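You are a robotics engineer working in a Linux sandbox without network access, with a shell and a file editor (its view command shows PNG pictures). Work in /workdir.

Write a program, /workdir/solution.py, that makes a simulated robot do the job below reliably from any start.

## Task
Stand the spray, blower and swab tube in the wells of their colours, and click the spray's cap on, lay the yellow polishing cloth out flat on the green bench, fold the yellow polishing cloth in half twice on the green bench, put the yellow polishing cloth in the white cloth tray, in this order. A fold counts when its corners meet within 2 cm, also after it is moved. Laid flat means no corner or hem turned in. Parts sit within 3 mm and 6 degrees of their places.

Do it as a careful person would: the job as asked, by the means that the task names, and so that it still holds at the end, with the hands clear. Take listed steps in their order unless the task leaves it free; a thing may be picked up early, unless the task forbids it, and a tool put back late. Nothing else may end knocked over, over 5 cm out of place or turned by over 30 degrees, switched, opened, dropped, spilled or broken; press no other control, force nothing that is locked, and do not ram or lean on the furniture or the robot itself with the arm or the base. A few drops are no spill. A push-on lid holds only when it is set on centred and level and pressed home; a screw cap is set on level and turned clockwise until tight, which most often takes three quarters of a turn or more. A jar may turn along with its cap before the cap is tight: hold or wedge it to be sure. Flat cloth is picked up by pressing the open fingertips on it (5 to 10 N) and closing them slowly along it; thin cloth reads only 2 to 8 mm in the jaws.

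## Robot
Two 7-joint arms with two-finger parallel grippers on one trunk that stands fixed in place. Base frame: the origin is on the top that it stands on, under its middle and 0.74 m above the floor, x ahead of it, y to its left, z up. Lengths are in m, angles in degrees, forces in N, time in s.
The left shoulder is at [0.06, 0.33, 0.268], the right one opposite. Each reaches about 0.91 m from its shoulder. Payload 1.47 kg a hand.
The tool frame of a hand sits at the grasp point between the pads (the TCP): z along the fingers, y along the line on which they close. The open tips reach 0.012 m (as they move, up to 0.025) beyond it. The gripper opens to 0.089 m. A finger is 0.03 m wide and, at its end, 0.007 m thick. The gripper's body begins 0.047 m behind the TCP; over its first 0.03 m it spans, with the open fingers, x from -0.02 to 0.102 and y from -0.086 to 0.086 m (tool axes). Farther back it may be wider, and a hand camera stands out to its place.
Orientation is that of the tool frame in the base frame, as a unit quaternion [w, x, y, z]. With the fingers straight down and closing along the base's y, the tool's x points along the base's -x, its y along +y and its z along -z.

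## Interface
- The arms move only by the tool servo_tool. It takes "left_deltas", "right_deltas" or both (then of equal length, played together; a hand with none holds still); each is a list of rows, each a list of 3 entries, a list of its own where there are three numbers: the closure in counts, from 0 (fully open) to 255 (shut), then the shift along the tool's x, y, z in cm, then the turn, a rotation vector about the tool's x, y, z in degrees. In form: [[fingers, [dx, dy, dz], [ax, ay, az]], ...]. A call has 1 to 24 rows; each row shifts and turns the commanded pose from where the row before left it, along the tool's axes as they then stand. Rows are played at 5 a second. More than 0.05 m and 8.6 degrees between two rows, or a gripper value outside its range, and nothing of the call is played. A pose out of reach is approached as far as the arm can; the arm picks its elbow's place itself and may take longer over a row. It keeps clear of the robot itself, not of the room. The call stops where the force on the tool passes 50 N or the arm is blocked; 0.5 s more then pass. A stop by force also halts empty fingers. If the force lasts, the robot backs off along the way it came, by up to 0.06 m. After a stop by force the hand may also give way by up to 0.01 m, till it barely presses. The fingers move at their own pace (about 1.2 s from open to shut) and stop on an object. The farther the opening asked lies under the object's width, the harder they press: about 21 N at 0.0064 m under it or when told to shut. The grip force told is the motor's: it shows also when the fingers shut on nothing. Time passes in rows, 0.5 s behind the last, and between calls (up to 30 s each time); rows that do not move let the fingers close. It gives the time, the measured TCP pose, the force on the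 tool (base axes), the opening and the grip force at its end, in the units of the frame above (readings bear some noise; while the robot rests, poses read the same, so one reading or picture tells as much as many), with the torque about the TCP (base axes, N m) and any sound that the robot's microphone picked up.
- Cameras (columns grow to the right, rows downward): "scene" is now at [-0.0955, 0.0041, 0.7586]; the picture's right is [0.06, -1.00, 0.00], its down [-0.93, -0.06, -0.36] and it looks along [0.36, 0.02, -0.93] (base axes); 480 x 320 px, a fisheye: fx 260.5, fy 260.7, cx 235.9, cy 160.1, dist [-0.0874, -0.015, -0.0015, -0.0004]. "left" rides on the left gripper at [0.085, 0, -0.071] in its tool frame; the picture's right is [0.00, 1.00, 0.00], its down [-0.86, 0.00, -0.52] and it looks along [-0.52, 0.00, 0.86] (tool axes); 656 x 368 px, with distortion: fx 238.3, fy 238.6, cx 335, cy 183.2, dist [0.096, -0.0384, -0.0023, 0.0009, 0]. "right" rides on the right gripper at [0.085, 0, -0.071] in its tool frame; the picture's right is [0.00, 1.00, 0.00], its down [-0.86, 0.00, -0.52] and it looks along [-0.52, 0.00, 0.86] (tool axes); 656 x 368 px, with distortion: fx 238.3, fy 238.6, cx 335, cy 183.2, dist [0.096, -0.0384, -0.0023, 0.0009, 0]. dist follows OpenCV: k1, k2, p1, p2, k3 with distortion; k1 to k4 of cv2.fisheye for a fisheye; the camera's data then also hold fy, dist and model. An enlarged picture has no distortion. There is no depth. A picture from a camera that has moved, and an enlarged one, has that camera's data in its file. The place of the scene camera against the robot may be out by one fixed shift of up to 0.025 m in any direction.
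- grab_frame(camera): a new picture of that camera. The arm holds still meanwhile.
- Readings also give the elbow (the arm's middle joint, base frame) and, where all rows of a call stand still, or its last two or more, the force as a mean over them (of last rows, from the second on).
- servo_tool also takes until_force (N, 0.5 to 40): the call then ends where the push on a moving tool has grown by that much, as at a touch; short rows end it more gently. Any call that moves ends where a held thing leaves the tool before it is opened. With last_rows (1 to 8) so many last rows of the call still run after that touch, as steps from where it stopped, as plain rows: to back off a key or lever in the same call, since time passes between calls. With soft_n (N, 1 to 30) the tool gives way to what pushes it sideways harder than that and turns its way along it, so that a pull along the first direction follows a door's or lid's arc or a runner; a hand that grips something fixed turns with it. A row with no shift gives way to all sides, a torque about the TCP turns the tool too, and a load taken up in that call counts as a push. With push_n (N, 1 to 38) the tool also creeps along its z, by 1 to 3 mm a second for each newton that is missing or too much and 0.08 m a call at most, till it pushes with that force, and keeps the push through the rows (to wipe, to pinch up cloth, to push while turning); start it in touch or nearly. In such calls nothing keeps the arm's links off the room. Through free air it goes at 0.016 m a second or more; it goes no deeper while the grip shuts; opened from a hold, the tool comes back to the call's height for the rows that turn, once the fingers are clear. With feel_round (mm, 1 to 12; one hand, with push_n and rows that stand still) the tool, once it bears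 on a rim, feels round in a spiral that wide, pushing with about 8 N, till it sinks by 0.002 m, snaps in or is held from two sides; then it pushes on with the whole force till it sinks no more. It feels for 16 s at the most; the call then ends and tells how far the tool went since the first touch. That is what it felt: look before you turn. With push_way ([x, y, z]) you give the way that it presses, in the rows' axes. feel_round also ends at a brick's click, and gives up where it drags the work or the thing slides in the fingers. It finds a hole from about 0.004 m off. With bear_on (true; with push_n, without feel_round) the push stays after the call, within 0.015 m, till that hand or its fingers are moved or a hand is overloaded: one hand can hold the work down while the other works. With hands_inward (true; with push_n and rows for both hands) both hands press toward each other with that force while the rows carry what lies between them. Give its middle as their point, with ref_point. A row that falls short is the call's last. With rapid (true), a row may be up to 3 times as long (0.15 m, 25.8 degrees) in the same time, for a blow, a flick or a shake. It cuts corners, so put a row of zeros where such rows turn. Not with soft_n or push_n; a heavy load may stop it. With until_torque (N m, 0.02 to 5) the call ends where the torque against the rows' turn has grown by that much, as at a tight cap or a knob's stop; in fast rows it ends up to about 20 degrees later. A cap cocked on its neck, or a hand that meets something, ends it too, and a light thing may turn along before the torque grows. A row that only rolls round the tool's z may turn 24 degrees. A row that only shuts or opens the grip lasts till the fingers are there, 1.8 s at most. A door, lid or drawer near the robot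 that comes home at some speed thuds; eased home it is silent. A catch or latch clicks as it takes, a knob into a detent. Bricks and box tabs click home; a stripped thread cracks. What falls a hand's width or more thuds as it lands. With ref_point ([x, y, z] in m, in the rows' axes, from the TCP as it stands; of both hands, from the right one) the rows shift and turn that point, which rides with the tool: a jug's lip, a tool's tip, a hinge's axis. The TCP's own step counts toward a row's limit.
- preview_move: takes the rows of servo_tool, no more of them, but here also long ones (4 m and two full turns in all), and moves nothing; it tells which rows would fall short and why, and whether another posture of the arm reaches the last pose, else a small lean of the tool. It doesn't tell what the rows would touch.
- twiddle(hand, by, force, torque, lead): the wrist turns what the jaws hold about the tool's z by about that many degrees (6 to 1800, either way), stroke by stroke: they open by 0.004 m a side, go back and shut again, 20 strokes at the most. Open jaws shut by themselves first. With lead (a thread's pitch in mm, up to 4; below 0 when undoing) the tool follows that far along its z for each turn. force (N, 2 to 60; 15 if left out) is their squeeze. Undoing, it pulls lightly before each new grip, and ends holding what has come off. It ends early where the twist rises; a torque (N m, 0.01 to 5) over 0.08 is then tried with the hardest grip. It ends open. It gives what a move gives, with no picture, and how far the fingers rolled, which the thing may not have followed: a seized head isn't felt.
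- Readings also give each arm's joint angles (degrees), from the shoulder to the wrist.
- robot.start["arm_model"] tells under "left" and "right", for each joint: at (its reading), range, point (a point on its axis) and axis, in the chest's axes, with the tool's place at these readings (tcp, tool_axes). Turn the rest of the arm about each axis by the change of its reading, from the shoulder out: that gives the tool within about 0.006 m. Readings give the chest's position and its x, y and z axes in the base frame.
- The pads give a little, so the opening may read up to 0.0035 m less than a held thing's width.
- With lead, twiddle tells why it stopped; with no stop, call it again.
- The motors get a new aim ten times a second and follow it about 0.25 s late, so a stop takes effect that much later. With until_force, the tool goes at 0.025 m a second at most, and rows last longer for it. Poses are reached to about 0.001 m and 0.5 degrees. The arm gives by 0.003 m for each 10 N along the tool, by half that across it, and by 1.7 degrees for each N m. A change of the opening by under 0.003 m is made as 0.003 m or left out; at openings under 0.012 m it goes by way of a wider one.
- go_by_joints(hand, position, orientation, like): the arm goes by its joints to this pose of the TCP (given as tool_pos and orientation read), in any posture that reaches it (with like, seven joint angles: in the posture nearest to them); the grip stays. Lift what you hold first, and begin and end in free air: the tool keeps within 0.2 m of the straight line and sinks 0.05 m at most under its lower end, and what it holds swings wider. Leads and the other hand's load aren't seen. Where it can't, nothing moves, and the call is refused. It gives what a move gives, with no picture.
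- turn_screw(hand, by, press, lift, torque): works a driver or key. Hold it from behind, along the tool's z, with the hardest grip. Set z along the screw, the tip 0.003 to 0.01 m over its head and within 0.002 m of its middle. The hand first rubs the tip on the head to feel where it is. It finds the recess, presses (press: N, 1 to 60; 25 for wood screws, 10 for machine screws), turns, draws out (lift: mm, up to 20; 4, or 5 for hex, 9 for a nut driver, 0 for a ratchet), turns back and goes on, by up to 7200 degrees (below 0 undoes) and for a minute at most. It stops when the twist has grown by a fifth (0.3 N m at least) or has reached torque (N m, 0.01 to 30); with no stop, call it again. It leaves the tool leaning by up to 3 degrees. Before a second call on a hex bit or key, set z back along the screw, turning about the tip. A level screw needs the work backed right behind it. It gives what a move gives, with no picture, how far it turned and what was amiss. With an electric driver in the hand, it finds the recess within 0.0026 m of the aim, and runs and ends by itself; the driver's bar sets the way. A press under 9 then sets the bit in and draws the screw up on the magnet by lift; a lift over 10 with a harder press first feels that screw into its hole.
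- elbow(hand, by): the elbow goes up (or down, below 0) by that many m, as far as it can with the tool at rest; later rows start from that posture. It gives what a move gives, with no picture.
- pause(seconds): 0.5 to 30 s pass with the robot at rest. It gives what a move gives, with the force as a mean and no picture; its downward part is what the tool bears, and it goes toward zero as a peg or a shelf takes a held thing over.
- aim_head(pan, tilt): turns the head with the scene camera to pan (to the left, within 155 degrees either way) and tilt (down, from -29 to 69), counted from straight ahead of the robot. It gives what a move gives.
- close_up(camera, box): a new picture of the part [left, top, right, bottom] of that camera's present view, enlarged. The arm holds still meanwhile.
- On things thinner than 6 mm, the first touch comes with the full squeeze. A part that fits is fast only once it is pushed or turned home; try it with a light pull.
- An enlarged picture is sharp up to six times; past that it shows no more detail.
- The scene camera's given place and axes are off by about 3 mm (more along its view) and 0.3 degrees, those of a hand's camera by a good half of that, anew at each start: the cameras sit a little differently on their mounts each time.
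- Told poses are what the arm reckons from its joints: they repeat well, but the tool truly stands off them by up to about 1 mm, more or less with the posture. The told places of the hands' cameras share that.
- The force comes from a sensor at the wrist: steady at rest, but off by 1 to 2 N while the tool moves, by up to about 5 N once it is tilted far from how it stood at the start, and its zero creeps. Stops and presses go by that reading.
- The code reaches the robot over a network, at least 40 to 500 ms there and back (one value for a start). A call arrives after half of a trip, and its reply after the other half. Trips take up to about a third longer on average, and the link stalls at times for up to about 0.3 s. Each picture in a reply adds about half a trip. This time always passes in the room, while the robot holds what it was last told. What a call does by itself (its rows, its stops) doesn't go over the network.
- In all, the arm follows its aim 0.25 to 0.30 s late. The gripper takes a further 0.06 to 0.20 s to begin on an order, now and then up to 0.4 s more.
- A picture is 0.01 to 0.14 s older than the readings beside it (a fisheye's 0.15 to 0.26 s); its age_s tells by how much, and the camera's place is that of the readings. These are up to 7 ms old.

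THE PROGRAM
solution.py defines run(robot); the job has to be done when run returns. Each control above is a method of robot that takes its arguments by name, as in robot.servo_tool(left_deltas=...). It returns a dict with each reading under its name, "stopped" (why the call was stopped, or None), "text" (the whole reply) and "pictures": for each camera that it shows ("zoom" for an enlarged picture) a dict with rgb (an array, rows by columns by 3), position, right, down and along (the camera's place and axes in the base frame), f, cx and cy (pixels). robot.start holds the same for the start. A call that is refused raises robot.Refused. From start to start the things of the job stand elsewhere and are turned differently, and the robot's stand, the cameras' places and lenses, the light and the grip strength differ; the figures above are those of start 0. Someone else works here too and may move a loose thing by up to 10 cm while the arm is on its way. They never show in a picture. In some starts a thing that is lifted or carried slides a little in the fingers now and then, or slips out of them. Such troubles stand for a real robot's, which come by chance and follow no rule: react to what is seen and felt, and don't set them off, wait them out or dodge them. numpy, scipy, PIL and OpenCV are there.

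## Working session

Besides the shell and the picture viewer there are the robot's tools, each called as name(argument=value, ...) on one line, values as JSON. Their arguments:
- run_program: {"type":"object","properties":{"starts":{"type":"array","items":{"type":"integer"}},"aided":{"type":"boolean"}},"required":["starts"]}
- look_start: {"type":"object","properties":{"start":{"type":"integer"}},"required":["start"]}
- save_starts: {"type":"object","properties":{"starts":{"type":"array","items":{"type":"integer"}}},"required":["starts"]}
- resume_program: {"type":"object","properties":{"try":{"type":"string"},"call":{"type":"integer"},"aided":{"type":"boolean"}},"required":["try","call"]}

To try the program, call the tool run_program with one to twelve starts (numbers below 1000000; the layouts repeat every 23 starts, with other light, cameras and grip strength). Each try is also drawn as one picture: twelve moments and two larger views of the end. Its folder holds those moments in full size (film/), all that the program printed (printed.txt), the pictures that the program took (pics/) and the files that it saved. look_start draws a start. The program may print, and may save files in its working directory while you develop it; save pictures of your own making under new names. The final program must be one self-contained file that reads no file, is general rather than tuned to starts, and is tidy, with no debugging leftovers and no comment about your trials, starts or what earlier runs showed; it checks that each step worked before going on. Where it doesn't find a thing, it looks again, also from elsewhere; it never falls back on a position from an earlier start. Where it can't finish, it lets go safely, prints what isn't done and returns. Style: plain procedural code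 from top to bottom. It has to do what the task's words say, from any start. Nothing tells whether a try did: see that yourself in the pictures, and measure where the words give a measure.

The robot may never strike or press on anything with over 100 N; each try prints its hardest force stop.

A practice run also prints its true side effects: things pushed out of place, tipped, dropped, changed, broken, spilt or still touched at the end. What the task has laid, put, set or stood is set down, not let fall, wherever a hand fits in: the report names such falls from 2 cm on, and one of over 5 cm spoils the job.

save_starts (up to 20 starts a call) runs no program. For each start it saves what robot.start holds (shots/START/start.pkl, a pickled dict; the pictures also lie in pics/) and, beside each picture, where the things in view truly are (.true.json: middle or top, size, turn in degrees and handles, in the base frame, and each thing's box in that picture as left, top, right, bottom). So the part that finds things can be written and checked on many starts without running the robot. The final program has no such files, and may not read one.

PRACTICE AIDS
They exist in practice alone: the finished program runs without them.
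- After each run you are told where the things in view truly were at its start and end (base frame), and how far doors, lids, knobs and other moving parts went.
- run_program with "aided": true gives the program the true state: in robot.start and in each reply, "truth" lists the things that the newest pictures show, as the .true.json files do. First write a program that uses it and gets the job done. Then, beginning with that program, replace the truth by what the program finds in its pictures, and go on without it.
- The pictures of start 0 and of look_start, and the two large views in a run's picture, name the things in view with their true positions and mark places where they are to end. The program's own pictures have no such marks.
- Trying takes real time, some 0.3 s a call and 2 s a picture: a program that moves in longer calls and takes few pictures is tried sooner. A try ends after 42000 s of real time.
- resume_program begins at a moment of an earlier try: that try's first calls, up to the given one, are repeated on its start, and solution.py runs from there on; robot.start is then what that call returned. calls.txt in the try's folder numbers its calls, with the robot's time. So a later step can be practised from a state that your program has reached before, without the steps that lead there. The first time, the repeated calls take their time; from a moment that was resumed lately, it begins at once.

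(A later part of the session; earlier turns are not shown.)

```bash
cd /workdir; cat src/b_vision.py src/c_bench.py
```

```text
# ---------------------------------------------------------------- seeing

def project(picture, points):
    """Pixel places of points in the base frame."""
    seen = (np.asarray(points) - picture["position"]) @ picture["axes"].T
    depth = np.maximum(seen[..., 2], 1e-3)
    x, y = seen[..., 0] / depth, seen[..., 1] / depth
    k1, k2, p1, p2, k3 = picture["dist"]
    r2 = np.minimum(x * x + y * y, 3)
    scale = 1 + r2 * (k1 + r2 * (k2 + r2 * k3))
    x, y = x * scale + 2 * p1 * x * y + p2 * (r2 + 2 * x * x), y * scale + 2 * p2 * x * y + p1 * (r2 + 2 * y * y)
    return np.stack([picture["cx"] + picture["f"] * x, picture["cy"] + picture["fy"] * y], -1)


def point_under(picture, pixel, z):
    """The point at height z that a pixel shows."""
    lens = vec([picture["f"], 0, picture["cx"]], [0, picture["fy"], picture["cy"]], [0, 0, 1])
    ray = np.append(cv2.undistortPoints(vec([pixel]), lens, vec(*picture["dist"])).ravel(), 1) @ picture["axes"]
    return picture["position"] + ray * (z - picture["position"][2]) / min(ray[2], -1e-3)


def ramp(values, low, high):
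    return np.clip((values - low) / (high - low), 0, 1)


def develop(hand, shot):
    """Adds the corrected camera place and a map of each colour, judged against the bench's green.

    The camera's place is steadier than the tool's readings, so the hand's pose is taken from it."""
    picture = {"fy": shot["f"], "dist": np.zeros(5), **shot, "blurred": {},
               "axes": np.array([shot["right"], shot["down"], shot["along"]])}
    position, axes = pose_of(hand)
    mount = state["mount"].setdefault(hand, dict(
        picture, position=(shot["position"] - position) @ axes, axes=picture["axes"] @ axes, shift=np.zeros(3)))
    axes = Rotation.from_matrix(picture["axes"].T @ mount["axes"]).as_matrix()
    state["pose"][hand] = shot["position"] - axes @ mount["position"], axes
    picture["position"] = shot["position"] + axes @ mount["shift"]
    picture["smooth"] = cv2.GaussianBlur(np.float32(shot["rgb"]), (0, 0), 0.8)
    r, g, b = cv2.split(picture["smooth"] + 4)
    warm, cold = np.log(r / g), np.log(b / g)
    greenish = (warm > -0.7) & (warm < -0.12) & (cold > -0.35) & (cold < 0.1) & (cold > warm)
    if greenish.mean() > 0.12 or hand not in state["bench_colour"]:
        state["bench_colour"][hand] = [np.median(channel[greenish]) for channel in (warm, cold, g)]
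    bench_warm, bench_cold, bench_light = state["bench_colour"][hand]
    warm, cold, light = warm - bench_warm, cold - bench_cold, g / bench_light
    blue = cold - 0.5 * warm
    picture["light"] = light
    picture["colour"] = {
        "red": ramp(warm + np.minimum(cold, 0), 0.4, 0.9),
        "green": ramp(np.minimum(-warm, -cold), 0.04, 0.24),
        "blue": ramp(blue, 0.08, 0.28),
        "navy": ramp(blue, 0.2, 0.5),
        "pale": ramp(blue, 0.15, 0.28) * ramp(-blue, -0.55, -0.42) * ramp(light, 0.7, 0.9),
        "yellow": ramp(np.minimum(-cold, 2 * warm), 0.1, 0.45),
        "white": ramp(warm, 0.04, 0.16) * ramp(-np.abs(blue), -0.3, -0.2) * ramp(light, 0.8, 1.1),
        "bench": ramp(-np.maximum(np.abs(warm), 2 * np.abs(cold)), -0.22, -0.14) * ramp(light, 0.3, 0.5),
        "dark": ramp(-light, -0.85, -0.4)}
    return picture


def photograph(hand):
    return develop(hand, command("grab_frame", camera=hand)["pictures"][hand])


def close_up(hand, points, margin=12):
    """An enlarged picture of these points, taken by a hand's camera."""
    position, axes = pose_of(hand)
    mount = state["mount"][hand]
    pixels = project(dict(mount, position=position + axes @ mount["position"], axes=mount["axes"] @ axes.T),
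                     np.reshape(points, (-1, 3)))
    size = vec(*mount["rgb"].shape[1::-1])
    half = size / 2 * np.clip(((np.ptp(pixels, axis=0) + 2 * margin) / size).max(), 0.25, 1)
    middle = np.clip((pixels.min(0) + pixels.max(0)) / 2, half, size - half)
    box = [int(edge) for edge in (*(middle - half), *(middle + half))]
    return develop(hand, command("close_up", camera=hand, box=box)["pictures"]["zoom"])


def sample(image, pixels):
    pixels = np.float32(pixels)
    return cv2.remap(image, pixels.reshape(-1, pixels.shape[-2], 2), None, cv2.INTER_LINEAR)


def in_view(picture, points):
    pixels = project(picture, points)
    return np.all((pixels > 2) & (pixels < vec(*picture["rgb"].shape[1::-1]) - 4), -1)


def bench_grid(cell):
    """The points of a map of the bench's top; rows run along x, columns along y."""
    x, y = np.mgrid[WALL_X:0.8:cell, -0.7:0.7:cell]
    return np.stack([x, y, 0 * x], -1)


def outline(picture, points, count=96):
    """Spots along the outline of a convex body in a picture, their outward normals, and its length."""
    hull = cv2.convexHull(np.float32(project(picture, points)))[:, 0]
    edges = np.roll(hull, -1, 0) - hull
    ends = np.cumsum(norm(edges) + 1e-6)
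    marks = (np.arange(count) + 0.5) / count * ends[-1]
    index = np.searchsorted(ends, marks)
    ways = edges[index] / (norm(edges[index])[:, None] + 1e-6)
    return hull[index] + edges[index] - ways * (ends[index] - marks)[:, None], ways[:, ::-1] * [1, -1], ends[-1]


def contrast(picture, parts, gap, crisp=False):
    """How much of the outlines of coloured parts (colour, points) lies on that colour's border: 0 to 1.

    With crisp, a spot counts most where it lies on the very middle of the picture's edge."""
    total = length = 0
    for colour, points in parts:
        if (colour, gap) not in picture["blurred"]:
            picture["blurred"][colour, gap] = cv2.GaussianBlur(picture["colour"][colour], (0, 0), gap / 2)
        spots, outward, size = outline(picture, points)
        inside, outside = sample(picture["blurred"][colour, gap], [spots - gap * outward, spots + gap * outward])
        worth = inside - outside
        if crisp:
            a, b, c, d = sample(picture["smooth"], [spots + k * outward for k in (-3.5, -0.8, 0.8, 3.5)])
            worth = np.maximum(worth, 0) * norm(b - c) / (norm(a - d) + 12)
        total, length = total + worth.mean() * size, length + size
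    return total / length


def fit(picture, model, guess, reach):
    """Adjusts the parameters of model(parameters), starting about reach around a guess.

    Returns the score and the parameters."""
    best, reach = np.array(guess, float), np.array(reach)
    pixels = reach[0] * picture["f"] / norm(model(best)[0][1].mean(0) - picture["position"])
    for gap, crisp in ((np.clip(round(pixels), 2, 16), False), (np.clip(round(pixels / 3), 2, 5), False), (3, True)):
        steps = reach * (0.7 if crisp else gap) / pixels
        best = best + steps * optimize.minimize(
            lambda v: -contrast(picture, model(best + v * steps), gap, crisp), np.zeros(len(best)),
            method="Nelder-Mead", options=dict(initial_simplex=np.eye(len(best) + 1, len(best), -1),
                                               xatol=0.06, fatol=1, maxfev=150)).x
    return contrast(picture, model(best), 2), best


def blobs(picture, colour, least=12):
    """The middles of the largest patches of a colour."""
    patches = cv2.morphologyEx(np.uint8(picture["colour"][colour] > 0.5), cv2.MORPH_OPEN, np.ones((3, 3)))
    _, _, stats, middles = cv2.connectedComponentsWithStats(patches)
    areas = stats[1:, cv2.CC_STAT_AREA]
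    return [middles[1 + k] for k in np.argsort(-areas)[:6] if areas[k] >= least]


def blank(picture, parts):
    """A copy of a picture without the colours of these parts."""
    colours = dict(picture["colour"])
    for colour, points in parts:
        cover = np.ones_like(colours[colour])
        cv2.fillConvexPoly(cover, cv2.convexHull(np.int32(np.clip(project(picture, points), -5000, 5000))), 0)
        for name in ("blue", "navy", "pale") if colour in ("blue", "navy") else (colour,):
            colours[name] = colours[name] * cv2.erode(cover, np.ones((5, 5)))
    return dict(picture, colour=colours, blurred={})


def fingertips(pose):
    corners = [itertools.product((-0.0138, 0.0162), (s * 0.0444, s * 0.0514), (-0.007, 0.0103)) for s in (-1, 1)]
    return [("dark", pose[0] + vec(*box) @ pose[1].T) for box in corners]


def calibrate_camera(hand):
    """Finds how a hand's camera truly sits, from where it sees the open fingertips."""
    photograph(hand)
    picture = close_up(hand, [points for _, points in fingertips(pose_of(hand))])
    pose = pose_of(hand)
    score, shift = fit(picture, lambda v: fingertips(shifted(pose, -pose[1] @ v)), np.zeros(3), [0.002] * 3)
    if score > 0.25 and norm(shift) < 0.008:
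        state["mount"][hand]["shift"] += shift


# ---------------------------------------------------------------- the things on the bench

# Each thing is round: its coloured bands and its bulk are lists of (height, radius). The middle of the pads
# takes it at "grip" (height, thickness) where it stands, else at "waist". A thing's place is a pair (foot, axis).
THINGS = {
    "spray": dict(colour="pale", radius=0.017, height=0.11, grip=(0.068, 0.0335), waist=(0.062, 0.0335), bands=[
        ("blue", [(0, 0.0168), (0.0145, 0.0168)]), ("blue", [(0.0563, 0.0173), (0.079, 0.0168), (0.086, 0.008)])],
        bulk=[(0.086, 0.017), (0.116, 0.0135)], mark=("navy", 0.064)),
    "blower": dict(colour="red", radius=0.023, height=0.125, grip=(0.081, 0.014), waist=(0.03, 0.046), bands=[
        ("red", [(0, 0.023), (0.0432, 0.023), (0.075, 0.007)]), ("dark", [(0.077, 0.0073), (0.124, 0.002)])],
        bulk=[(0.055, 0.023), (0.075, 0.016), (0.125, 0.007)], mark=("red", 0.01)),
    "swab tube": dict(colour="green", radius=0.0145, height=0.09, grip=(0.07, 0.029), waist=(0.055, 0.028), bands=[
        ("green", [(0, 0.0138), (0.0325, 0.0138)]), ("green", [(0.07, 0.0138), (0.08, 0.0145), (0.09, 0.0145)])],
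        bulk=[(0.09, 0.015)], mark=("green", 0.026)),
    "cap": dict(colour="navy", radius=0.0135, height=0.03, grip=(0.024, 0.0266), waist=(0.024, 0.0266), bands=[
        ("navy", [(0, 0.0133), (0.0285, 0.0133)])],
        bulk=[(0.03, 0.0135)], mark=("navy", 0.015))}
WELL_OF = {"spray": "blue", "blower": "red", "swab tube": "green"}
WELL_RADIUS = {"green": 0.0187, "red": 0.0278, "blue": 0.0217}
WELL_FLOOR, WELL_RIM = 0.005, 0.0335
TRAY_HALF, TRAY_FLOOR, TRAY_RIM = vec(0.12, 0.10, 0), 0.004, 0.025
CIRCLE = np.array([heading(angle)[:2] for angle in range(0, 360, 12)])


def round_parts(bands, foot, axis=UP):
    a = unit(cross(axis, [0.3, 0.5, 0.01]))
    ring = CIRCLE @ [a, cross(axis, a)]
    return [(colour, np.vstack([foot + height * axis + radius * ring for height, radius in profile]))
            for colour, profile in bands]


def thing_parts(name, foot, axis=UP):
    return round_parts(THINGS[name]["bands"], foot, axis)


def well_parts(colour, middle):
    radius = WELL_RADIUS[colour]
    return round_parts([(colour, [(WELL_FLOOR, radius), (WELL_RIM, radius)])], at_height(middle, 0))


def tray_parts(x, y, yaw):
    corners = vec(*itertools.product((-1, 1), (-1, 1), (0,))) * TRAY_HALF @ turn(UP, yaw).T + [x, y, 0]
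    return [("white", np.vstack([corners + 0.002 * UP, corners + TRAY_RIM * UP]))]


def in_work_area(point):
    return WALL_X < point[0] < 0.75 and abs(point[1]) < 0.6


def find_wells(picture):
    """The middles of the rack's wells by colour, or None: three rings in a close row."""
    rings = {colour: [] for colour in WELL_RADIUS}
    for colour, found in rings.items():
        for pixel in blobs(picture, colour):
            guess = point_under(picture, pixel, 0.02)
            if in_work_area(guess):
                found.append(fit(picture, lambda v: well_parts(colour, v), guess[:2], [0.008] * 2))
    for trio in sorted(itertools.product(*rings.values()), key=lambda trio: -sum(score for score, _ in trio)):
        gaps = sorted(norm(a[1] - b[1]) for a, b in itertools.combinations(trio, 2))
        if min(score for score, _ in trio) > 0.5 and gaps[1] < 0.075 and gaps[0] + gaps[1] - gaps[2] < 0.003:
            return {colour: at_height(middle, WELL_FLOOR) for colour, (_, middle) in zip(rings, trio)}
    return None


def find_tray(picture):
    """The tray's (x, y, yaw), or None."""
    fits = [fit(picture, lambda v: tray_parts(*v), [*guess[:2], yaw], [0.02, 0.02, 8])
            for guess in (point_under(picture, pixel, 0.015) for pixel in blobs(picture, "white", 3000))
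            if in_work_area(guess) for yaw in (0, 45, 90, 135)]
    score, place = max(fits, key=lambda found: found[0], default=(0, None))
    return place if score > 0.55 and in_view(picture, tray_parts(*place)[0][1]).all() else None


def without_others(picture, name):
    """A picture without the wells and the other things whose colour could be taken for this one's."""
    parts = [part for colour, middle in state["wells"].items() for part in well_parts(colour, middle)]
    if name == "cap" and "spray" in state["things"]:
        parts += thing_parts("spray", *state["things"]["spray"])
    return blank(picture, parts)


def floor_at(point):
    """The height of what a loose thing rests on there."""
    x, y, yaw = state["tray"]
    if any(norm((point - middle)[:2]) < 0.03 for middle in state["wells"].values()):
        return WELL_FLOOR
    inside = np.all(np.abs((point - [x, y, 0]) @ turn(UP, yaw))[:2] < TRAY_HALF[:2])
    return TRAY_FLOOR if inside else 0.0


def fit_standing(picture, name, guess, reach=0.008):
    z = floor_at(guess)
    score, found = fit(picture, lambda v: thing_parts(name, at_height(v, z)), guess[:2], [reach] * 2)
    return score, (at_height(found, z), UP)


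def fit_lying(picture, name, middle, yaw, reach=0.008):
    thing = THINGS[name]

    def place(v):
        centre = at_height(v, floor_at(middle) + thing["radius"])
        return centre - heading(v[2]) * thing["height"] / 2, heading(v[2])
    score, found = fit(picture, lambda v: thing_parts(name, *place(v)), [*middle[:2], yaw], [reach, reach, 15])
    (foot, axis), (colour, height) = place(found), thing["mark"]
    mark = foot + height * axis + thing["radius"] * unit(cross(cross(axis, picture["position"] - foot), axis))
    return score * (0.7 + 0.3 * sample(picture["colour"][colour], project(picture, [[mark]]))[0, 0]), (foot, axis)


def find_thing(picture, name):
    """The score and the place of a loose thing's best match in a picture, standing or lying."""
    thing, picture = THINGS[name], without_others(picture, name)
    spots = [(pixel, (profile[0][0] + profile[-1][0]) / 2)
             for pixel in blobs(picture, thing["colour"]) for _, profile in thing["bands"]]
    guesses = [point_under(picture, pixel, height) for pixel, height in spots]
    fits = [fit_standing(picture, name, guess) for guess in guesses if in_work_area(guess)]
    best = max(fits, key=lambda found: found[0], default=(0, None))
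    if best[0] < 0.6:
        guesses = [(point_under(picture, pixel, thing["radius"]) + heading(yaw) * (thing["height"] / 2 - height), yaw)
                   for pixel, height in spots for yaw in range(0, 360, 20)]
        guesses = [(middle, yaw) for middle, yaw in guesses if in_work_area(middle)]
        guesses.sort(key=lambda guess: -contrast(picture, thing_parts(
            name, guess[0] - heading(guess[1]) * thing["height"] / 2, heading(guess[1])), 4))
        fits = [fit_lying(picture, name, *guess) for guess in guesses[:4]]
        foot, axis = max(fits, key=lambda found: found[0], default=(0, (np.zeros(3), UP)))[1]
        fits += [fit_lying(picture, name, foot + share * thing["height"] * axis, yaw_of(-axis)) for share in (0.3, 0.5)]
        best = max([best] + [(score - 0.08, place) for score, place in fits], key=lambda found: found[0])
    return best


def spot_things(picture):
    """Notes the place of each loose thing that a picture shows, and returns their names."""
    seen = []
    for name in THINGS:
        if name not in state["done"]:
            score, place = find_thing(picture, name)
            if score > 0.3:
                state["things"][name] = place
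                seen.append(name)
    return seen


def lookouts():
    return [("right", (vec(0.40, -0.27, 0.33), downward(90, 20))), ("right", (vec(0.38, -0.20, 0.26), downward(0, -10))),
            ("right", (vec(0.52, -0.36, 0.28), downward(-5, 5))), ("right", (vec(0.29, -0.14, 0.26), downward(50, -12))),
            ("right", (vec(0.30, -0.52, 0.26), downward(-50, -15))), ("right", (vec(0.45, -0.02, 0.33), downward(20, 15))),
            ("left", (vec(0.42, 0.20, 0.36), downward(0, 15))), ("left", (vec(0.29, 0.14, 0.26), downward(-50, -12)))]


def parking(hand):
    return vec(0.36, 0.52 * SIDE[hand], 0.27), downward(30 * SIDE[hand], -5)


def rise(hand):
    """Takes a hand up to travel height."""
    pose = pose_of(hand)
    if pose[0][2] < TRAVEL_Z - 0.01:
        if abs(reading(hand, "joint angles")[2]) > 10:
            command("elbow", hand=hand, by=0.1)
        glide(*({hand: step} for step in approach(hand, pose)[2::-1]))


def send_alone(hand, pose):
    """Takes an empty hand to a pose in free air, with the other hand out of its way."""
    other = HANDS[hand == "left"]
    if pose_of(other)[0][1] * SIDE[other] < 0.4:
        rise(other)
        swing(other, parking(other))
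    rise(hand)
    swing(hand, pose)


def look_from(hand, pose):
    """Takes a picture from a pose, and notes where it shows the bench's top."""
    state["opening"][hand] = OPEN
    send_alone(hand, pose)
    if reading(hand, "width") < OPEN - 0.003:
        set_opening([hand], OPEN)
    if hand not in state["mount"]:
        calibrate_camera(hand)
    picture = photograph(hand)
    state["bench"] = state["bench"] | (sample(picture["colour"]["bench"], project(picture, bench_grid(0.005))) > 0.5)
    return picture


def survey_bench():
    """Looks from one place after another until the rack, the tray and the loose things are found."""
    pictures = []
    for lookout in lookouts():
        pictures.append(look_from(*lookout))
        state["wells"] = state["wells"] or find_wells(pictures[-1])
        if state["tray"] is None:
            state["tray"] = find_tray(pictures[-1])
        while pictures and state["wells"] and state["tray"] is not None:
            spot_things(pictures.pop(0))
        if len(state["things"]) == len(THINGS):
            break
    if pictures:
        raise Trouble("the rack or the tray was not found")
    bearing = yaw_of(state["wells"]["red"] - shoulder("right"))
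    over = at_height(state["wells"]["red"], TRAVEL_Z) + 0.1 * heading(bearing), downward(bearing, -15)
    picture = look_from("right", unfolded("right", over))
    rings = [points for colour, middle in state["wells"].items() for _, points in well_parts(colour, middle)]
    state["wells"] = find_wells(close_up("right", rings, 20)) or find_wells(picture) or state["wells"]


def search_for(name):
    for lookout in lookouts():
        if name in spot_things(look_from(*lookout)):
            return
    raise Trouble(f"the {name} was not found")


def bench_posts(but=None):
    """Upright cylinders (x, y, radius, top) that cover what stands on the bench."""
    posts = robot_posts() + [(*middle[:2], WELL_RADIUS[colour], WELL_RIM) for colour, middle in state["wells"].items()]
    x, y, yaw = state["tray"]
    rim = [TRAY_HALF * [a, b, 0] for a in np.linspace(-1, 1, 21) for b in np.linspace(-1, 1, 17)
           if 1 in (abs(a), abs(b))]
    posts += [(*(turn(UP, yaw) @ point + [x, y, 0])[:2], 0.003, TRAY_RIM) for point in rim]
    for name, (foot, axis) in state["things"].items():
        thing = THINGS[name]
        if name != but and axis[2] > 0.5:
            posts += [(*foot[:2], radius, foot[2] + top) for top, radius in thing["bulk"]]
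        elif name != but:
            posts += [(*(foot + share * thing["height"] * axis)[:2], thing["radius"], foot[2] + thing["radius"])
                      for share in (0.1, 0.3, 0.5, 0.7, 0.9)]
    return np.array(posts)
```

```bash
cd /workdir; cat src/d_items.py; cat dev/devlib.py dev/clothlog.py dev/e16.py dev/e18.py dev/e19.py dev/last.sh
```

```text
# ---------------------------------------------------------------- standing things in the rack

PAD = 0.01             # from the TCP to the middle of the pads
CAP_SEAT = 0.086       # the height of the cap's foot on the spray
HOVER = 0.035          # how high a carried thing passes over its goal


def clearance(hand, poses, width, posts, load=()):
    """The least gap on the way through poses, below 0 where it is out of easy reach.

    load is a list of spheres (x, y, z, radius) in the tool frame."""
    least, before = 1.0, None
    way = [between(a, b, share) for a, b in zip(poses, poses[1:])
           for share in np.arange(0, 1, 1 / (1 + int(max(norm(b[0] - a[0]) / 0.025, turn_between(a, b) / 12))))]
    for pose in poses[-1:] + way[::-1]:
        easy = posture(hand, pose)
        if easy is None or least <= 0 or (before is not None and np.abs(easy[0] - before).max() > 45):
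            return -1.0
        spheres = hand_spheres(pose, width)
        carried = [(*(pose[0] + pose[1] @ sphere[:3]), sphere[3]) for sphere in load]
        least = min(least, gap_to_posts(np.vstack([spheres, *carried]), posts),
                    (spheres[:, 2] - spheres[:, 3] + 0.015 * (spheres[:, 3] < 0.01)).min(),
                    gap_to_posts(vec([*easy[2], 0.055]), robot_posts()))
        before = easy[0]
    return least


def grip_of(name, place):
    return THINGS[name]["grip" if place[1][2] > 0.5 else "waist"]


def yaws_for(place):
    """The hand's yaws that suit a standing or a lying thing."""
    return range(-180, 180, 15) if abs(place[1][2]) > 0.5 else [yaw_of(place[1]), yaw_of(-place[1])]


def grip_pose(name, place, yaw, tilt):
    axes = downward(yaw, tilt)
    pads = place[0] + grip_of(name, place)[0] * place[1]
    if name == "blower" and place[1][2] > 0.5:
        return pads - FINGER_REACH * axes[:, 2], axes  # the tips alone bear on its tapering nozzle
    lowest = 0.0165 * np.cos(np.radians(tilt)) + 0.015 * abs(np.sin(np.radians(tilt)))
    pads[2] = max(pads[2], floor_at(pads) + lowest + 0.002)
    return pads - PAD * axes[:, 2], axes


def in_tool(pose, place):
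    return (place[0] - pose[0]) @ pose[1], place[1] @ pose[1]


def set_pose(held, place, yaw):
    """The hand's pose that puts a held thing (its place in the tool frame) in a place."""
    tilt = np.arctan2(held[1][0], -held[1][2]) - np.arctan2(place[1] @ heading(yaw), place[1][2])
    axes = downward(yaw, np.degrees(tilt))
    return place[0] - axes @ held[0], axes


def load_spheres(name, held):
    thing = THINGS[name]
    heights = np.arange(0.008, thing["height"], 0.012)
    radii = [next(radius for top, radius in thing["bulk"] if top >= height) for height in heights]
    return [(*(held[0] + max(height, 0.7 * radius) * held[1]), radius) for height, radius in zip(heights, radii)]


def home_of(name):
    if name == "cap":
        return state["things"]["spray"][0] + CAP_SEAT * UP, UP
    return state["wells"][WELL_OF[name]], UP


def spare_spots(posts):
    """Free spots on the bench, the handiest first."""
    room = cv2.distanceTransform(np.uint8(state["bench"]), cv2.DIST_L2, 5) * 0.005
    spots = bench_grid(0.005)[::6, ::6][room[::6, ::6] > 0.04]
    gaps = [min(gap_to_posts(vec([*spot, 0]), posts), 0.09) for spot in spots]
    order = np.argsort([abs(norm((spot - shoulder("right"))[:2]) - 0.48) + 0.2 * abs(spot[1] + 0.25) - 4 * gap
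                        for spot, gap in zip(spots, gaps)])
    return [spots[k] for k in order if gaps[k] > 0.04]


def carry_route(hand, name, grip, goal, held, width, posts):
    """The lowest clear way from a grip to a pose just over the goal's rim, or None."""
    foot = goal[0] + goal[1] @ held[0]
    rim = WELL_FLOOR + THINGS["spray"]["height"] if foot[2] > CAP_SEAT else WELL_RIM
    over = shifted(goal, max(rim + HOVER - foot[2], HOVER) * UP)
    lifted = shifted(grip, 0.03 * UP)
    for lift, radius in itertools.product((0.0, 0.025, 0.05, 0.09, 0.12), (0.25, 0.3, 0.36)):
        z = goal[0][2] - foot[2] + WELL_RIM + HOVER + lift
        first, last = raised(lifted, z), raised(over, z)
        middle = raised(between(first, last, 0.5), last[0][2] - 0.03)
        route = [lifted, unfolded(hand, first, radius - 0.03), unfolded(hand, middle, radius),
                 unfolded(hand, last, min(radius, 0.27)), over]
        if clearance(hand, route[1:], width, posts, load_spheres(name, held)) > 0.008 \
                and clearance(hand, route[:2], width, posts, load_spheres(name, held)) > 0.003:
            return route
    return None


def plan_transfer(hand, name, goals, slack):
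    """The easiest way to take a thing to one of some places, or None. The jaws open by slack more than it needs."""
    place, posts = state["things"][name], bench_posts(but=name)
    width = grip_of(name, place)[1]
    choices = []

    def cost(pose, opening):
        gap = clearance(hand, approach(hand, pose), opening, posts)
        if gap < 0.003:
            return np.inf
        joints = posture(hand, pose)[0]
        return max(0.02 - gap, 0) / 0.008 + (joints[4] / 60) ** 2 + (joints[6] / 130) ** 2 + ramp(joints[3], 160, 177)

    for tilt in (0, -10, -20, -30, -40, -48, 12) if place[1][2] > 0.5 else (0, -20, -30, -36, 30, 45, 55, 62):
        puts, pairs = {}, []
        for yaw in yaws_for(place):
            grip = grip_pose(name, place, yaw, tilt)
            held, first = in_tool(grip, place), cost(grip, width + slack)
            kind = tuple(np.round(held[1], 2))
            if first < np.inf and kind not in puts:
                puts[kind] = [(cost(set_pose(held, goal, to), width + 0.014), goal, to)
                              for goal in goals for to in yaws_for(goal)]
            pairs += [(abs(tilt) / 25 + first + second + abs(wrap(yaw - to)) / 180, yaw, tilt, goal, to)
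                      for second, goal, to in puts.get(kind, []) if first + second < np.inf]
        choices += sorted(pairs, key=lambda pair: pair[0])[:12]
    for _, yaw, tilt, goal, to in sorted(choices, key=lambda choice: choice[0]):
        grip = grip_pose(name, place, yaw, tilt)
        held = in_tool(grip, place)
        if carry_route(hand, name, grip, set_pose(held, goal, to), held, width, posts):
            return dict(hand=hand, yaw=yaw, tilt=tilt, goal=goal, goal_yaw=to, opening=width + slack)
    return None


def handy_lies(name, spots, posts):
    """Ways to lay a thing on these spots, such that a slanted grip can then stand it up."""
    thing, places = THINGS[name], []
    for spot, aside in itertools.product(spots, (0, -25, 25)):
        yaw = yaw_of(spot - shoulder("right")) + aside
        place = spot + heading(yaw) * thing["height"] / 2 + thing["radius"] * UP, -heading(yaw)
        if clearance("right", approach("right", grip_pose(name, place, yaw, 55)), 0.075, posts) > 0.006:
            places.append(place)
    return places[:18:3]


def choose_transfer(name):
    """Plans the way home for a thing; failing that, to stand it on a spare spot or to lay it there more handily."""
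    standing, posts = state["things"][name][1][2] > 0.5, bench_posts(but=name)
    spots = spare_spots(posts)
    upright = [(spot, UP) for spot in spots[:24:4]]
    aims = ([home_of(name)], upright) if standing else (upright, handy_lies(name, spots[:40], posts))
    for hand, slack, goals in itertools.product(HANDS[::-1], (0.026, 0.01), aims):
        plan = plan_transfer(hand, name, goals, slack)
        if plan:
            return dict(plan, home=standing and goals is not upright)
    raise Trouble(f"there is no room to grip the {name}")


def thing_points(name, place):
    return np.vstack([points for _, points in thing_parts(name, *place)])


def refine_place(hand, name, place):
    """A thing's place as an enlarged picture shows it, or None if it is not there."""
    picture = without_others(close_up(hand, thing_points(name, place)), name)
    if abs(place[1][2]) > 0.5:
        score, found = fit_standing(picture, name, place[0], 0.003)
    else:
        score, found = fit_lying(picture, name, place[0] + place[1] * THINGS[name]["height"] / 2, yaw_of(place[1]), 0.003)
    return found if score > 0.3 and norm(found[0] - place[0]) < 0.008 else None


def pick_up(name, plan):
    """Grips a thing, looking at it again on the way. Returns the grip's pose, or None if the thing is not as planned."""
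    hand, place = plan["hand"], state["things"][name]
    width = grip_of(name, place)[1]
    way = approach(hand, grip_pose(name, place, plan["yaw"], plan["tilt"]))
    send_alone(hand, way[0])
    if hand not in state["mount"]:
        look_from(hand, way[0])
    state["opening"][hand] = plan["opening"]
    for pose in way[:2]:
        move({hand: pose})
        if name not in spot_things(photograph(hand)) and pose is way[1]:
            del state["things"][name]
            return None
        now = state["things"][name]
        if (norm(now[0] - place[0]) > 0.012 or now[1] @ place[1] < 0.98
                or clearance(hand, way, plan["opening"], bench_posts(but=name)) < 0):
            return None
    place = refine_place(hand, name, now)
    if place is None:
        return None
    yaw = min(yaws_for(place), key=lambda yaw: abs(wrap(yaw - plan["yaw"])))
    state["things"][name], way = place, approach(hand, grip_pose(name, place, yaw, plan["tilt"]))
    move({hand: way[2]}, step=0.02)
    if glide({hand: way[3]}, step=0.005, until_force=5):
        return None
    set_opening([hand], 0)
    return way[3] if abs(reading(hand, "width") - width) < 0.007 else None


def press_down(hand, force, **options):
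    closure = int(round(255 * (1 - state["opening"][hand] / OPEN)))
    command("servo_tool", **{f"{hand}_deltas": [[closure, [0, 0, 0], [0, 0, 0]]] * 6}, push_n=force,
            push_way=(-UP @ pose_of(hand)[1]).tolist(), **options)


def lower_to(hand, pose):
    """Lowers the held thing till it touches. Returns how far over the pose that was."""
    if not glide({hand: shifted(pose, 0.006 * UP)}, step=0.005, until_force=4):
        glide({hand: shifted(pose, -0.004 * UP)}, step=0.0015, until_force=4)
    return pose_of(hand)[0][2] - pose[0][2]


def carry(hand, route):
    """Takes the held thing through a route. Returns whether that went well."""
    return not (glide({hand: route[0]}, step=0.015) or glide(*({hand: pose} for pose in route[1:]), step=0.025))


def insert(hand, goal, feel):
    """Lowers the held thing into its well, feeling for the way in if told to. Returns whether it went in."""
    short = lower_to(hand, goal)
    if short > 0.024 and feel:
        press_down(hand, 8, feel_round=6)
    elif 0.006 < short < 0.024:
        lower_to(hand, goal)
    return pose_of(hand)[0][2] - goal[0][2] < 0.02


def set_cap_on(hand, goal, feel):
    """Sets the held cap on the spray, and presses as hard as the grip allows. Returns whether it went on."""
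    spray = state["things"]["spray"]
    score, found = fit_standing(close_up(hand, thing_points("spray", spray)), "spray", spray[0], 0.002)
    if score > 0.2 and norm(found[0] - spray[0]) < 0.004:
        goal, state["things"]["spray"] = shifted(goal, found[0] - spray[0]), found
    move({hand: raised(goal, pose_of(hand)[0][2])})
    state["heard"] = ""
    if lower_to(hand, goal) > 0.019 and feel:
        press_down(hand, 8, feel_round=4)
    for force in (10, 20):
        if not state["heard"] and pose_of(hand)[0][2] - goal[0][2] < 0.019:
            press_down(hand, force, bear_on=True)
    return pose_of(hand)[0][2] - goal[0][2] < 0.009 or bool(state["heard"])


def click_cap(hand):
    """Presses on the cap with shut fingertips, unless it has clicked already."""
    axes = pose_of(hand)[1]
    tip = vec(-0.014 * np.clip(10 * axes[2, 0], -1, 1), 0, FINGER_REACH)
    for _ in range(2):
        if not state["heard"]:
            touch = home_of("cap")[0] + THINGS["cap"]["height"] * UP - axes @ tip, axes
            set_opening([hand], 0)
            move({hand: shifted(touch, 0.02 * UP)}, step=0.02)
            lower_to(hand, touch)
            for force in (24, 38, 38):
                if not state["heard"]:
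                    press_down(hand, force, bear_on=True)
            move({hand: approach(hand, touch)[1]}, step=0.02)
    if not state["heard"]:
        state["doubts"].append("the cap was pressed on, but no click was heard")


def transfer(name, plan, feel):
    """Takes a thing to the place of a plan, else back to where it was. Returns whether it got there."""
    hand, grip = plan["hand"], pick_up(name, plan)
    place, route = state["things"].get(name), None
    if grip:
        held, width = in_tool(grip, place), grip_of(name, place)[1]
        goal = set_pose(held, plan["goal"], plan["goal_yaw"])
        route = carry_route(hand, name, grip, goal, held, width, bench_posts(but=name))
    if route is None:
        set_opening([hand], max(reading(hand, "width") + 0.014, state["opening"][hand], 0.04))
        return False
    there = carry(hand, route)
    if there and plan["home"]:
        there = (set_cap_on if name == "cap" else insert)(hand, goal, feel)
    elif there:
        lower_to(hand, goal)
    if reading(hand, "width") < 0.002:
        del state["things"][name]
        return False
    if not there:
        here = pose_of(hand)[0]
        done = min(range(len(route)), key=lambda k: norm(route[k][0] - here))
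        if carry(hand, [shifted(pose, 0.01 * UP) for pose in route[done::-1]]):
            lower_to(hand, grip)
    set_opening([hand], width + 0.014)
    state["things"][name] = plan["goal"] if there else place
    return there


def is_home(hand, name):
    """Whether a thing is seen standing in its place."""
    home = home_of(name)
    picture = close_up(hand, thing_points(name, home), 25)
    score, found = fit(picture, lambda v: thing_parts(name, home[0] + [*v, 0]), [0, 0], [0.002] * 2)
    log('is_home', name, score, found)
    return score > (0.3 if name in ("blower", "cap") else 0.17) and norm(found) < 0.008


def put_home(name):
    for attempt in range(10):
        if name not in state["things"]:
            command("pause", seconds=2)
            search_for(name)
        plan = choose_transfer(name)
        hand = plan["hand"]
        if transfer(name, plan, feel=attempt % 3 == 2):
            move(*({hand: pose} for pose in approach(hand, pose_of(hand))[2:0:-1]))
            if plan["home"] and is_home(hand, name):
                if name == "cap":
                    click_cap(hand)
                state["done"].append(name)
                return
            if plan["home"] or name not in spot_things(photograph(hand)):
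                del state["things"][name]
    raise Trouble(f"the {name} could not be put in its place")


# ======== dev only
import builtins, pickle, time
np.set_printoptions(precision=4,suppress=True,linewidth=170)
_log=open('log.txt','w'); _t0=time.time(); _n=[0]; TRUTH={}
def log(*a):
    builtins.print(f"[{_n[0]} {state.get('readings',{}).get('clock',0):.0f}s {time.time()-_t0:.0f}r]",*a,file=_log,flush=True)
def note_truth(r):
    for t in r.get('truth') or []:
        if 'centre' in t: TRUTH[t['name']]=t
        elif t['name']=='green bench': TRUTH['bench']=t
_command=command
def command(name,**kw):
    r=_command(name,**kw); _n[0]+=1; note_truth(r)
    if r.get('stopped'): log('STOP',name,r['stopped'][:110].replace('the force on the tool changed by as much as was asked','touch').split(';')[0])
    return r
def boot(robot):
    state.update(robot=robot,pose={},mount={},bench_colour={},things={},done=[],wells=None,tray=None,bench=False,heard="",doubts=[]); note_truth(robot.start)
    if 'left_tool_pos' not in robot.start: command('pause',seconds=0.5)
    else: take_readings(robot.start)
    state['opening']={h:(0 if reading(h,'width')<0.01 else min(OPEN,reading(h,'width'))) for h in HANDS}
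def show(tag,h):
    log(tag,h,reading(h,'tool_pos'),'F',reading(h,'wrist_force'),'w',reading(h,'width'),reading(h,'finger_force'),'J',reading(h,'joint angles'))
def cloth_truth(): return TRUTH.get('yellow polishing cloth')
def cinfo(tag):
    c=cloth_truth()
    if not c: return None
    k=np.array(c['own_corners']); log(tag,'open',c['lies_open'],'top',c['top_z'],k.tolist(),'sides',norm(k-np.roll(k,-1,0)).round(3)); return k
NAMES={'spray':'cleaner spray','blower':'dust blower','swab tube':'swab tube','cap':'spray cap'}
def short(v):
    if isinstance(v,dict): return '{..}' if 'goal_yaw' not in v else short(tuple(v[k] for k in ('hand','yaw','tilt','goal_yaw')))+('' if v.get('home',1) else short(v['goal']))
    if isinstance(v,np.ndarray): return str(v.round(4).tolist()) if v.size<=4 else '[]'
    if isinstance(v,(tuple,list)): return '('+','.join(short(x) for x in v[:5])+')'
    if isinstance(v,(float,np.floating)): return f'{v:.4g}'
    return str(v)
def trace(*names):
    for n in names:
        def wrapper(*a,_f=globals()[n],_n=n,**k):
            r=_f(*a,**k); log(_n,short(a),'->',short(r)); return r
        globals()[n]=wrapper
def true_place(name):
    t=TRUTH.get(NAMES[name]); return None if t is None else (t['centre'],t['tilt'])
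VIEWS=[]; LAST={}
def top_view(p,pts=None,tag=''):
    x,y=np.mgrid[.65:.05:-.002,.46:-.34:-.002]
    im=np.ascontiguousarray(sample(np.float32(p['rgb']),project(p,np.stack([x,y,0*x+.003],-1))).astype(np.uint8)[...,::-1])
    c=cloth_truth()
    if c:
        for i,k in enumerate(c['own_corners']): cv2.circle(im,UV(k),2,(255,0,0),-1); cv2.putText(im,f"{i}" + (f"^{k[2]*1000:.0f}" if k[2]>0.008 else ''),UV(k),0,.4,(255,0,0),1)
        tag+=f" open {c['lies_open']}"
    if pts is not None:
        for t in find_tips(pts): cv2.putText(im,f"{t['worth']*9.4:.0f}",tuple(np.add(UV(t['point']),(-8,12))),0,.35,(0,0,255),1)
    cv2.putText(im,tag,(2,12),0,.45,(255,255,255),1)
    VIEWS.append(im); save_views()
def UV(q): return (int((.46-q[1])*500),int((.65-q[0])*500))
def save_views():
    v=VIEWS+[0*VIEWS[0]]*(-len(VIEWS)%4)
    cv2.imwrite('views.png',np.vstack([np.hstack(v[i:i+4]) for i in range(0,len(v),4)]))
_outline=cloth_outline
def cloth_outline(p,*a,**k):
    pts=_outline(p,*a,**k); cinfo('cloth'); top_view(p,pts,str(_n[0]))
    LAST.setdefault('shots',[]).append(dict(pic={k:v for k,v in p.items() if k not in('colour','blurred','smooth','light')},truth=cloth_truth(),pts=pts,call=_n[0]))
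    pickle.dump(dict(shots=LAST['shots'],state={k:v for k,v in state.items() if k not in('robot','readings')}),open('out.pkl','wb'))
    return pts
_pinch=pinch
def pinch(poses,*a,**k):
    if VIEWS:
        for h,(q,R) in poses.items(): cv2.line(VIEWS[-1],UV(q-R[:,1]*.02),UV(q+R[:,1]*.02),(0,0,0) if h=='left' else (255,0,255),2)
        save_views()
    return _pinch(poses,*a,**k)
def reboot(robot,run):
    boot(robot); o=pickle.load(open(f'/workdir/runs/{run}/out.pkl','rb'))['state']
    for k in ('mount','bench_colour','things','wells','tray','bench'): state[k]=o[k]
def snap(name,p): cv2.imwrite(name+'.png',p['rgb'][...,::-1])
def K():
    command('grab_frame',camera='left'); return np.array(cloth_truth()['own_corners'])
def rows(hand,items,**o):
    """items: (width, base-frame shift)"""
    R=pose_of(hand)[1]; state['opening'][hand]=items[-1][0]
    return command('servo_tool',**{hand+'_deltas':[[int(round(255*(1-w/OPEN))),(100*np.asarray(d,float)@R).tolist(),[0,0,0]] for w,d in items]},**o)
def tipcam(hand,name):
    p=pose_of(hand); t=p[0]+p[1][:,2]*0.02; snap(name,close_up(hand,[t+p[1][:,1]*.07,t-p[1][:,1]*.07,t+[0,0,.02]],4))
def peek(hand,point,name,r=0.06):
    point=np.asarray(point,float); snap(name,close_up(hand,[point+[a*r,b*r,0] for a in(-1,1) for b in(-1,1)],2))
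def over(hand,point,yaw,z=0.12):
    return leaning(hand,at_height(point,z),yaw)
def wrench(hand,tag):
    R=pose_of(hand)[1]; log(tag,hand,'z',round(pose_of(hand)[0][2],4),'F',np.round(reading(hand,'wrist_force')@R,1),'T',np.round(reading(hand,'torque')@R,3),'w',reading(hand,'width'),'tilt',np.degrees(R[2,:2]).round(2))
def press(hand,n,force,w=None):
    w=state['opening'][hand] if w is None else w
    return rows(hand,[(w,[0,0,0])]*n,push_n=force,bear_on=True)
def sceneshot(name,pts,r=0.03):
    s=command('grab_frame',camera='scene')['pictures']['scene']
    A=np.array([s['right'],s['down'],s['along']]); q=(np.asarray(pts,float)-s['position'])@A.T
    px=cv2.fisheye.distortPoints((q[:,:2]/q[:,2:])[None],np.array([[s['f'],0,s['cx']],[0,s['fy'],s['cy']],[0,0,1]]),np.array(s['dist'],float))[0]
    m=(px.min(0)+px.max(0))/2; h=max(np.ptp(px[:,0])/3,np.ptp(px[:,1])/2)/2+6; m=np.clip(m,[3*h,2*h],[480-3*h,320-2*h])
    snap(name,command('close_up',camera='scene',box=[int(v) for v in (m[0]-3*h,m[1]-2*h,m[0]+3*h,m[1]+2*h)])['pictures']['zoom'])
def gaps(tag):
    k=K(); log(tag,k.tolist(),'gaps',(norm(k-np.roll(k,-1,0))*1000).round(),(norm(k[:2]-k[2:])*1000).round()); return k
def both(hands,widths,force,still=3):
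    d={h+'_deltas':[[int(round(255*(1-state['opening'][h]/OPEN))),[0,0,0],[0,0,0]]]*still+[[int(round(255*(1-w/OPEN))),[0,0,0],[0,0,0]] for w in widths] for h in hands}
    for h in hands: state['opening'][h]=widths[-1]
    return command('servo_tool',**d,push_n=force)
def topshot(name,pts,hand='left'):
    c=np.mean(pts,0); look_from(hand,(vec(min(c[0]+.1,.56),c[1],0.3),downward(0,10)))
    snap(name,close_up(hand,pts,25))
def tip_pose(tips,yaw,tilt=0):
    R=downward(yaw,tilt); return np.asarray(tips,float)-FINGER_REACH*R[:,2]+UP*0.015*abs(np.sin(np.radians(tilt))),R
def shot(n,hands=HANDS):
    k=gaps(n); sceneshot(n,list(k)+[pose_of(h)[0] for h in hands])
def run(robot):
    boot(robot)
    try:
        survey_bench(); state['option']='AB'[int(state['tray'][1]*20+100.9)%2]; log(state['option'])
        pts=spread_cloth(); log('FLAT'); stow_cloth(fold_cloth(pts))
    except Trouble as t: log('TROUBLE',t); print(t)
OFF=0.04; W=0.04; YAW=-90; TILT=0
def run(robot):
    reboot(robot,'028_start6')
    k=K(); c=at_height(k.mean(0)+[0.072,0,0],0); hand='left'; F=0.6; Y=0.2
    spot=c+[OFF,0,0]; pose=tip_pose(spot+0.005*UP,0)
    state['opening'][hand]=W
    hover_over({hand:pose}); move({hand:shifted(pose,0.02*UP)}); glide({hand:pose},step=0.006)
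    press_fingers(hand,0,6); log('w',reading(hand,'width')); gaps('pinched')
    P=lambda x,z,yaw=YAW:{hand:tip_pose([x,Y,z],yaw,TILT)}
    move({hand:shifted(pose,0.08*UP)},P(.51,.22,0),P(F+.05,.22),step=0.025); shot('a',[hand])
    move(P(F+.05,.08),P(F,.05),step=0.025); shot('b',[hand])
    move(P(F-.07,.04),step=0.025); shot('c',[hand])
    move(P(F-.15,.03),step=0.025); shot('d',[hand])
    move(P(F-.24,.008),step=0.025); shot('e',[hand])
    let_go([hand],heading(180)); gaps('end'); topshot('h',[vec(F-a,Y+b,0) for a in (.02,.27) for b in (-.12,.12)])
def run(robot):
    reboot(robot,'028_start1')
    k=K(); D=0.035
    poses={}
    for h,i in (('right',1),('left',2)):
        b=unit(unit(at_height(k[i-1]-k[i],0))+unit(at_height(k[(i+1)%4]-k[i],0)))
        poses[h]=(at_height(k[i]+D*b,FINGER_REACH+0.0042),downward(yaw_of(-b)))
    hover_over(poses)
    for h in HANDS: state['opening'][h]=PINCH
    move({hand: shifted(pose, 0.045 * UP) for hand, pose in poses.items()}, step=0.03)
    glide({hand: shifted(pose, 0.012 * UP) for hand, pose in poses.items()}, poses, step=0.008)
    for h in poses:
        tipcam(h,'a'+h); press_fingers(h,0,7); log(state['readings']['text'].replace('\n','; ')[:1500].split('left joints')[0][-900:]); gaps('p'); tipcam(h,'b'+h)
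    grips={'right':(-1,-135),'left':(1,-45)}
    mid=(poses['left'][0]+poses['right'][0])/2; half=norm(poses['left'][0]-poses['right'][0])/2-0.002; y=mid[1]; X=0.5
    S=lambda s,z:(vec(X+s,y,z),90,half)
    glide(*through(grips,[(at_height(mid,0.02),90,half),S(.05,.15)]),step=0.03); gaps('half');  sceneshot('c',[vec(X-d,y+s*.2,z) for s in(-1,1) for z in (0,.15) for d in (-.06,.15)]); snap('cleft',photograph('left'))
    glide(*through(grips,[S(.05,.15),S(.06,.28)]),step=0.03); gaps('hung'); command('pause',seconds=2); gaps('later'); sceneshot('d',[vec(X+.06,y+s*.2,z) for s in(-1,1) for z in (0,.3)]); snap('dleft',photograph('left')); snap('dright',photograph('right'))
# usage: last.sh cols width files...   (log + montage of the newest run folder)
cd /workdir; d=$(ls -d runs/* | tail -1); echo $d; cut -c1-220 $d/log.txt; cd $d; c=$1; w=$2; shift; shift
[ -n "$c" ] && python3 ../../dev/mont.py /tmp/m.png $c $w $(eval ls $@)
```

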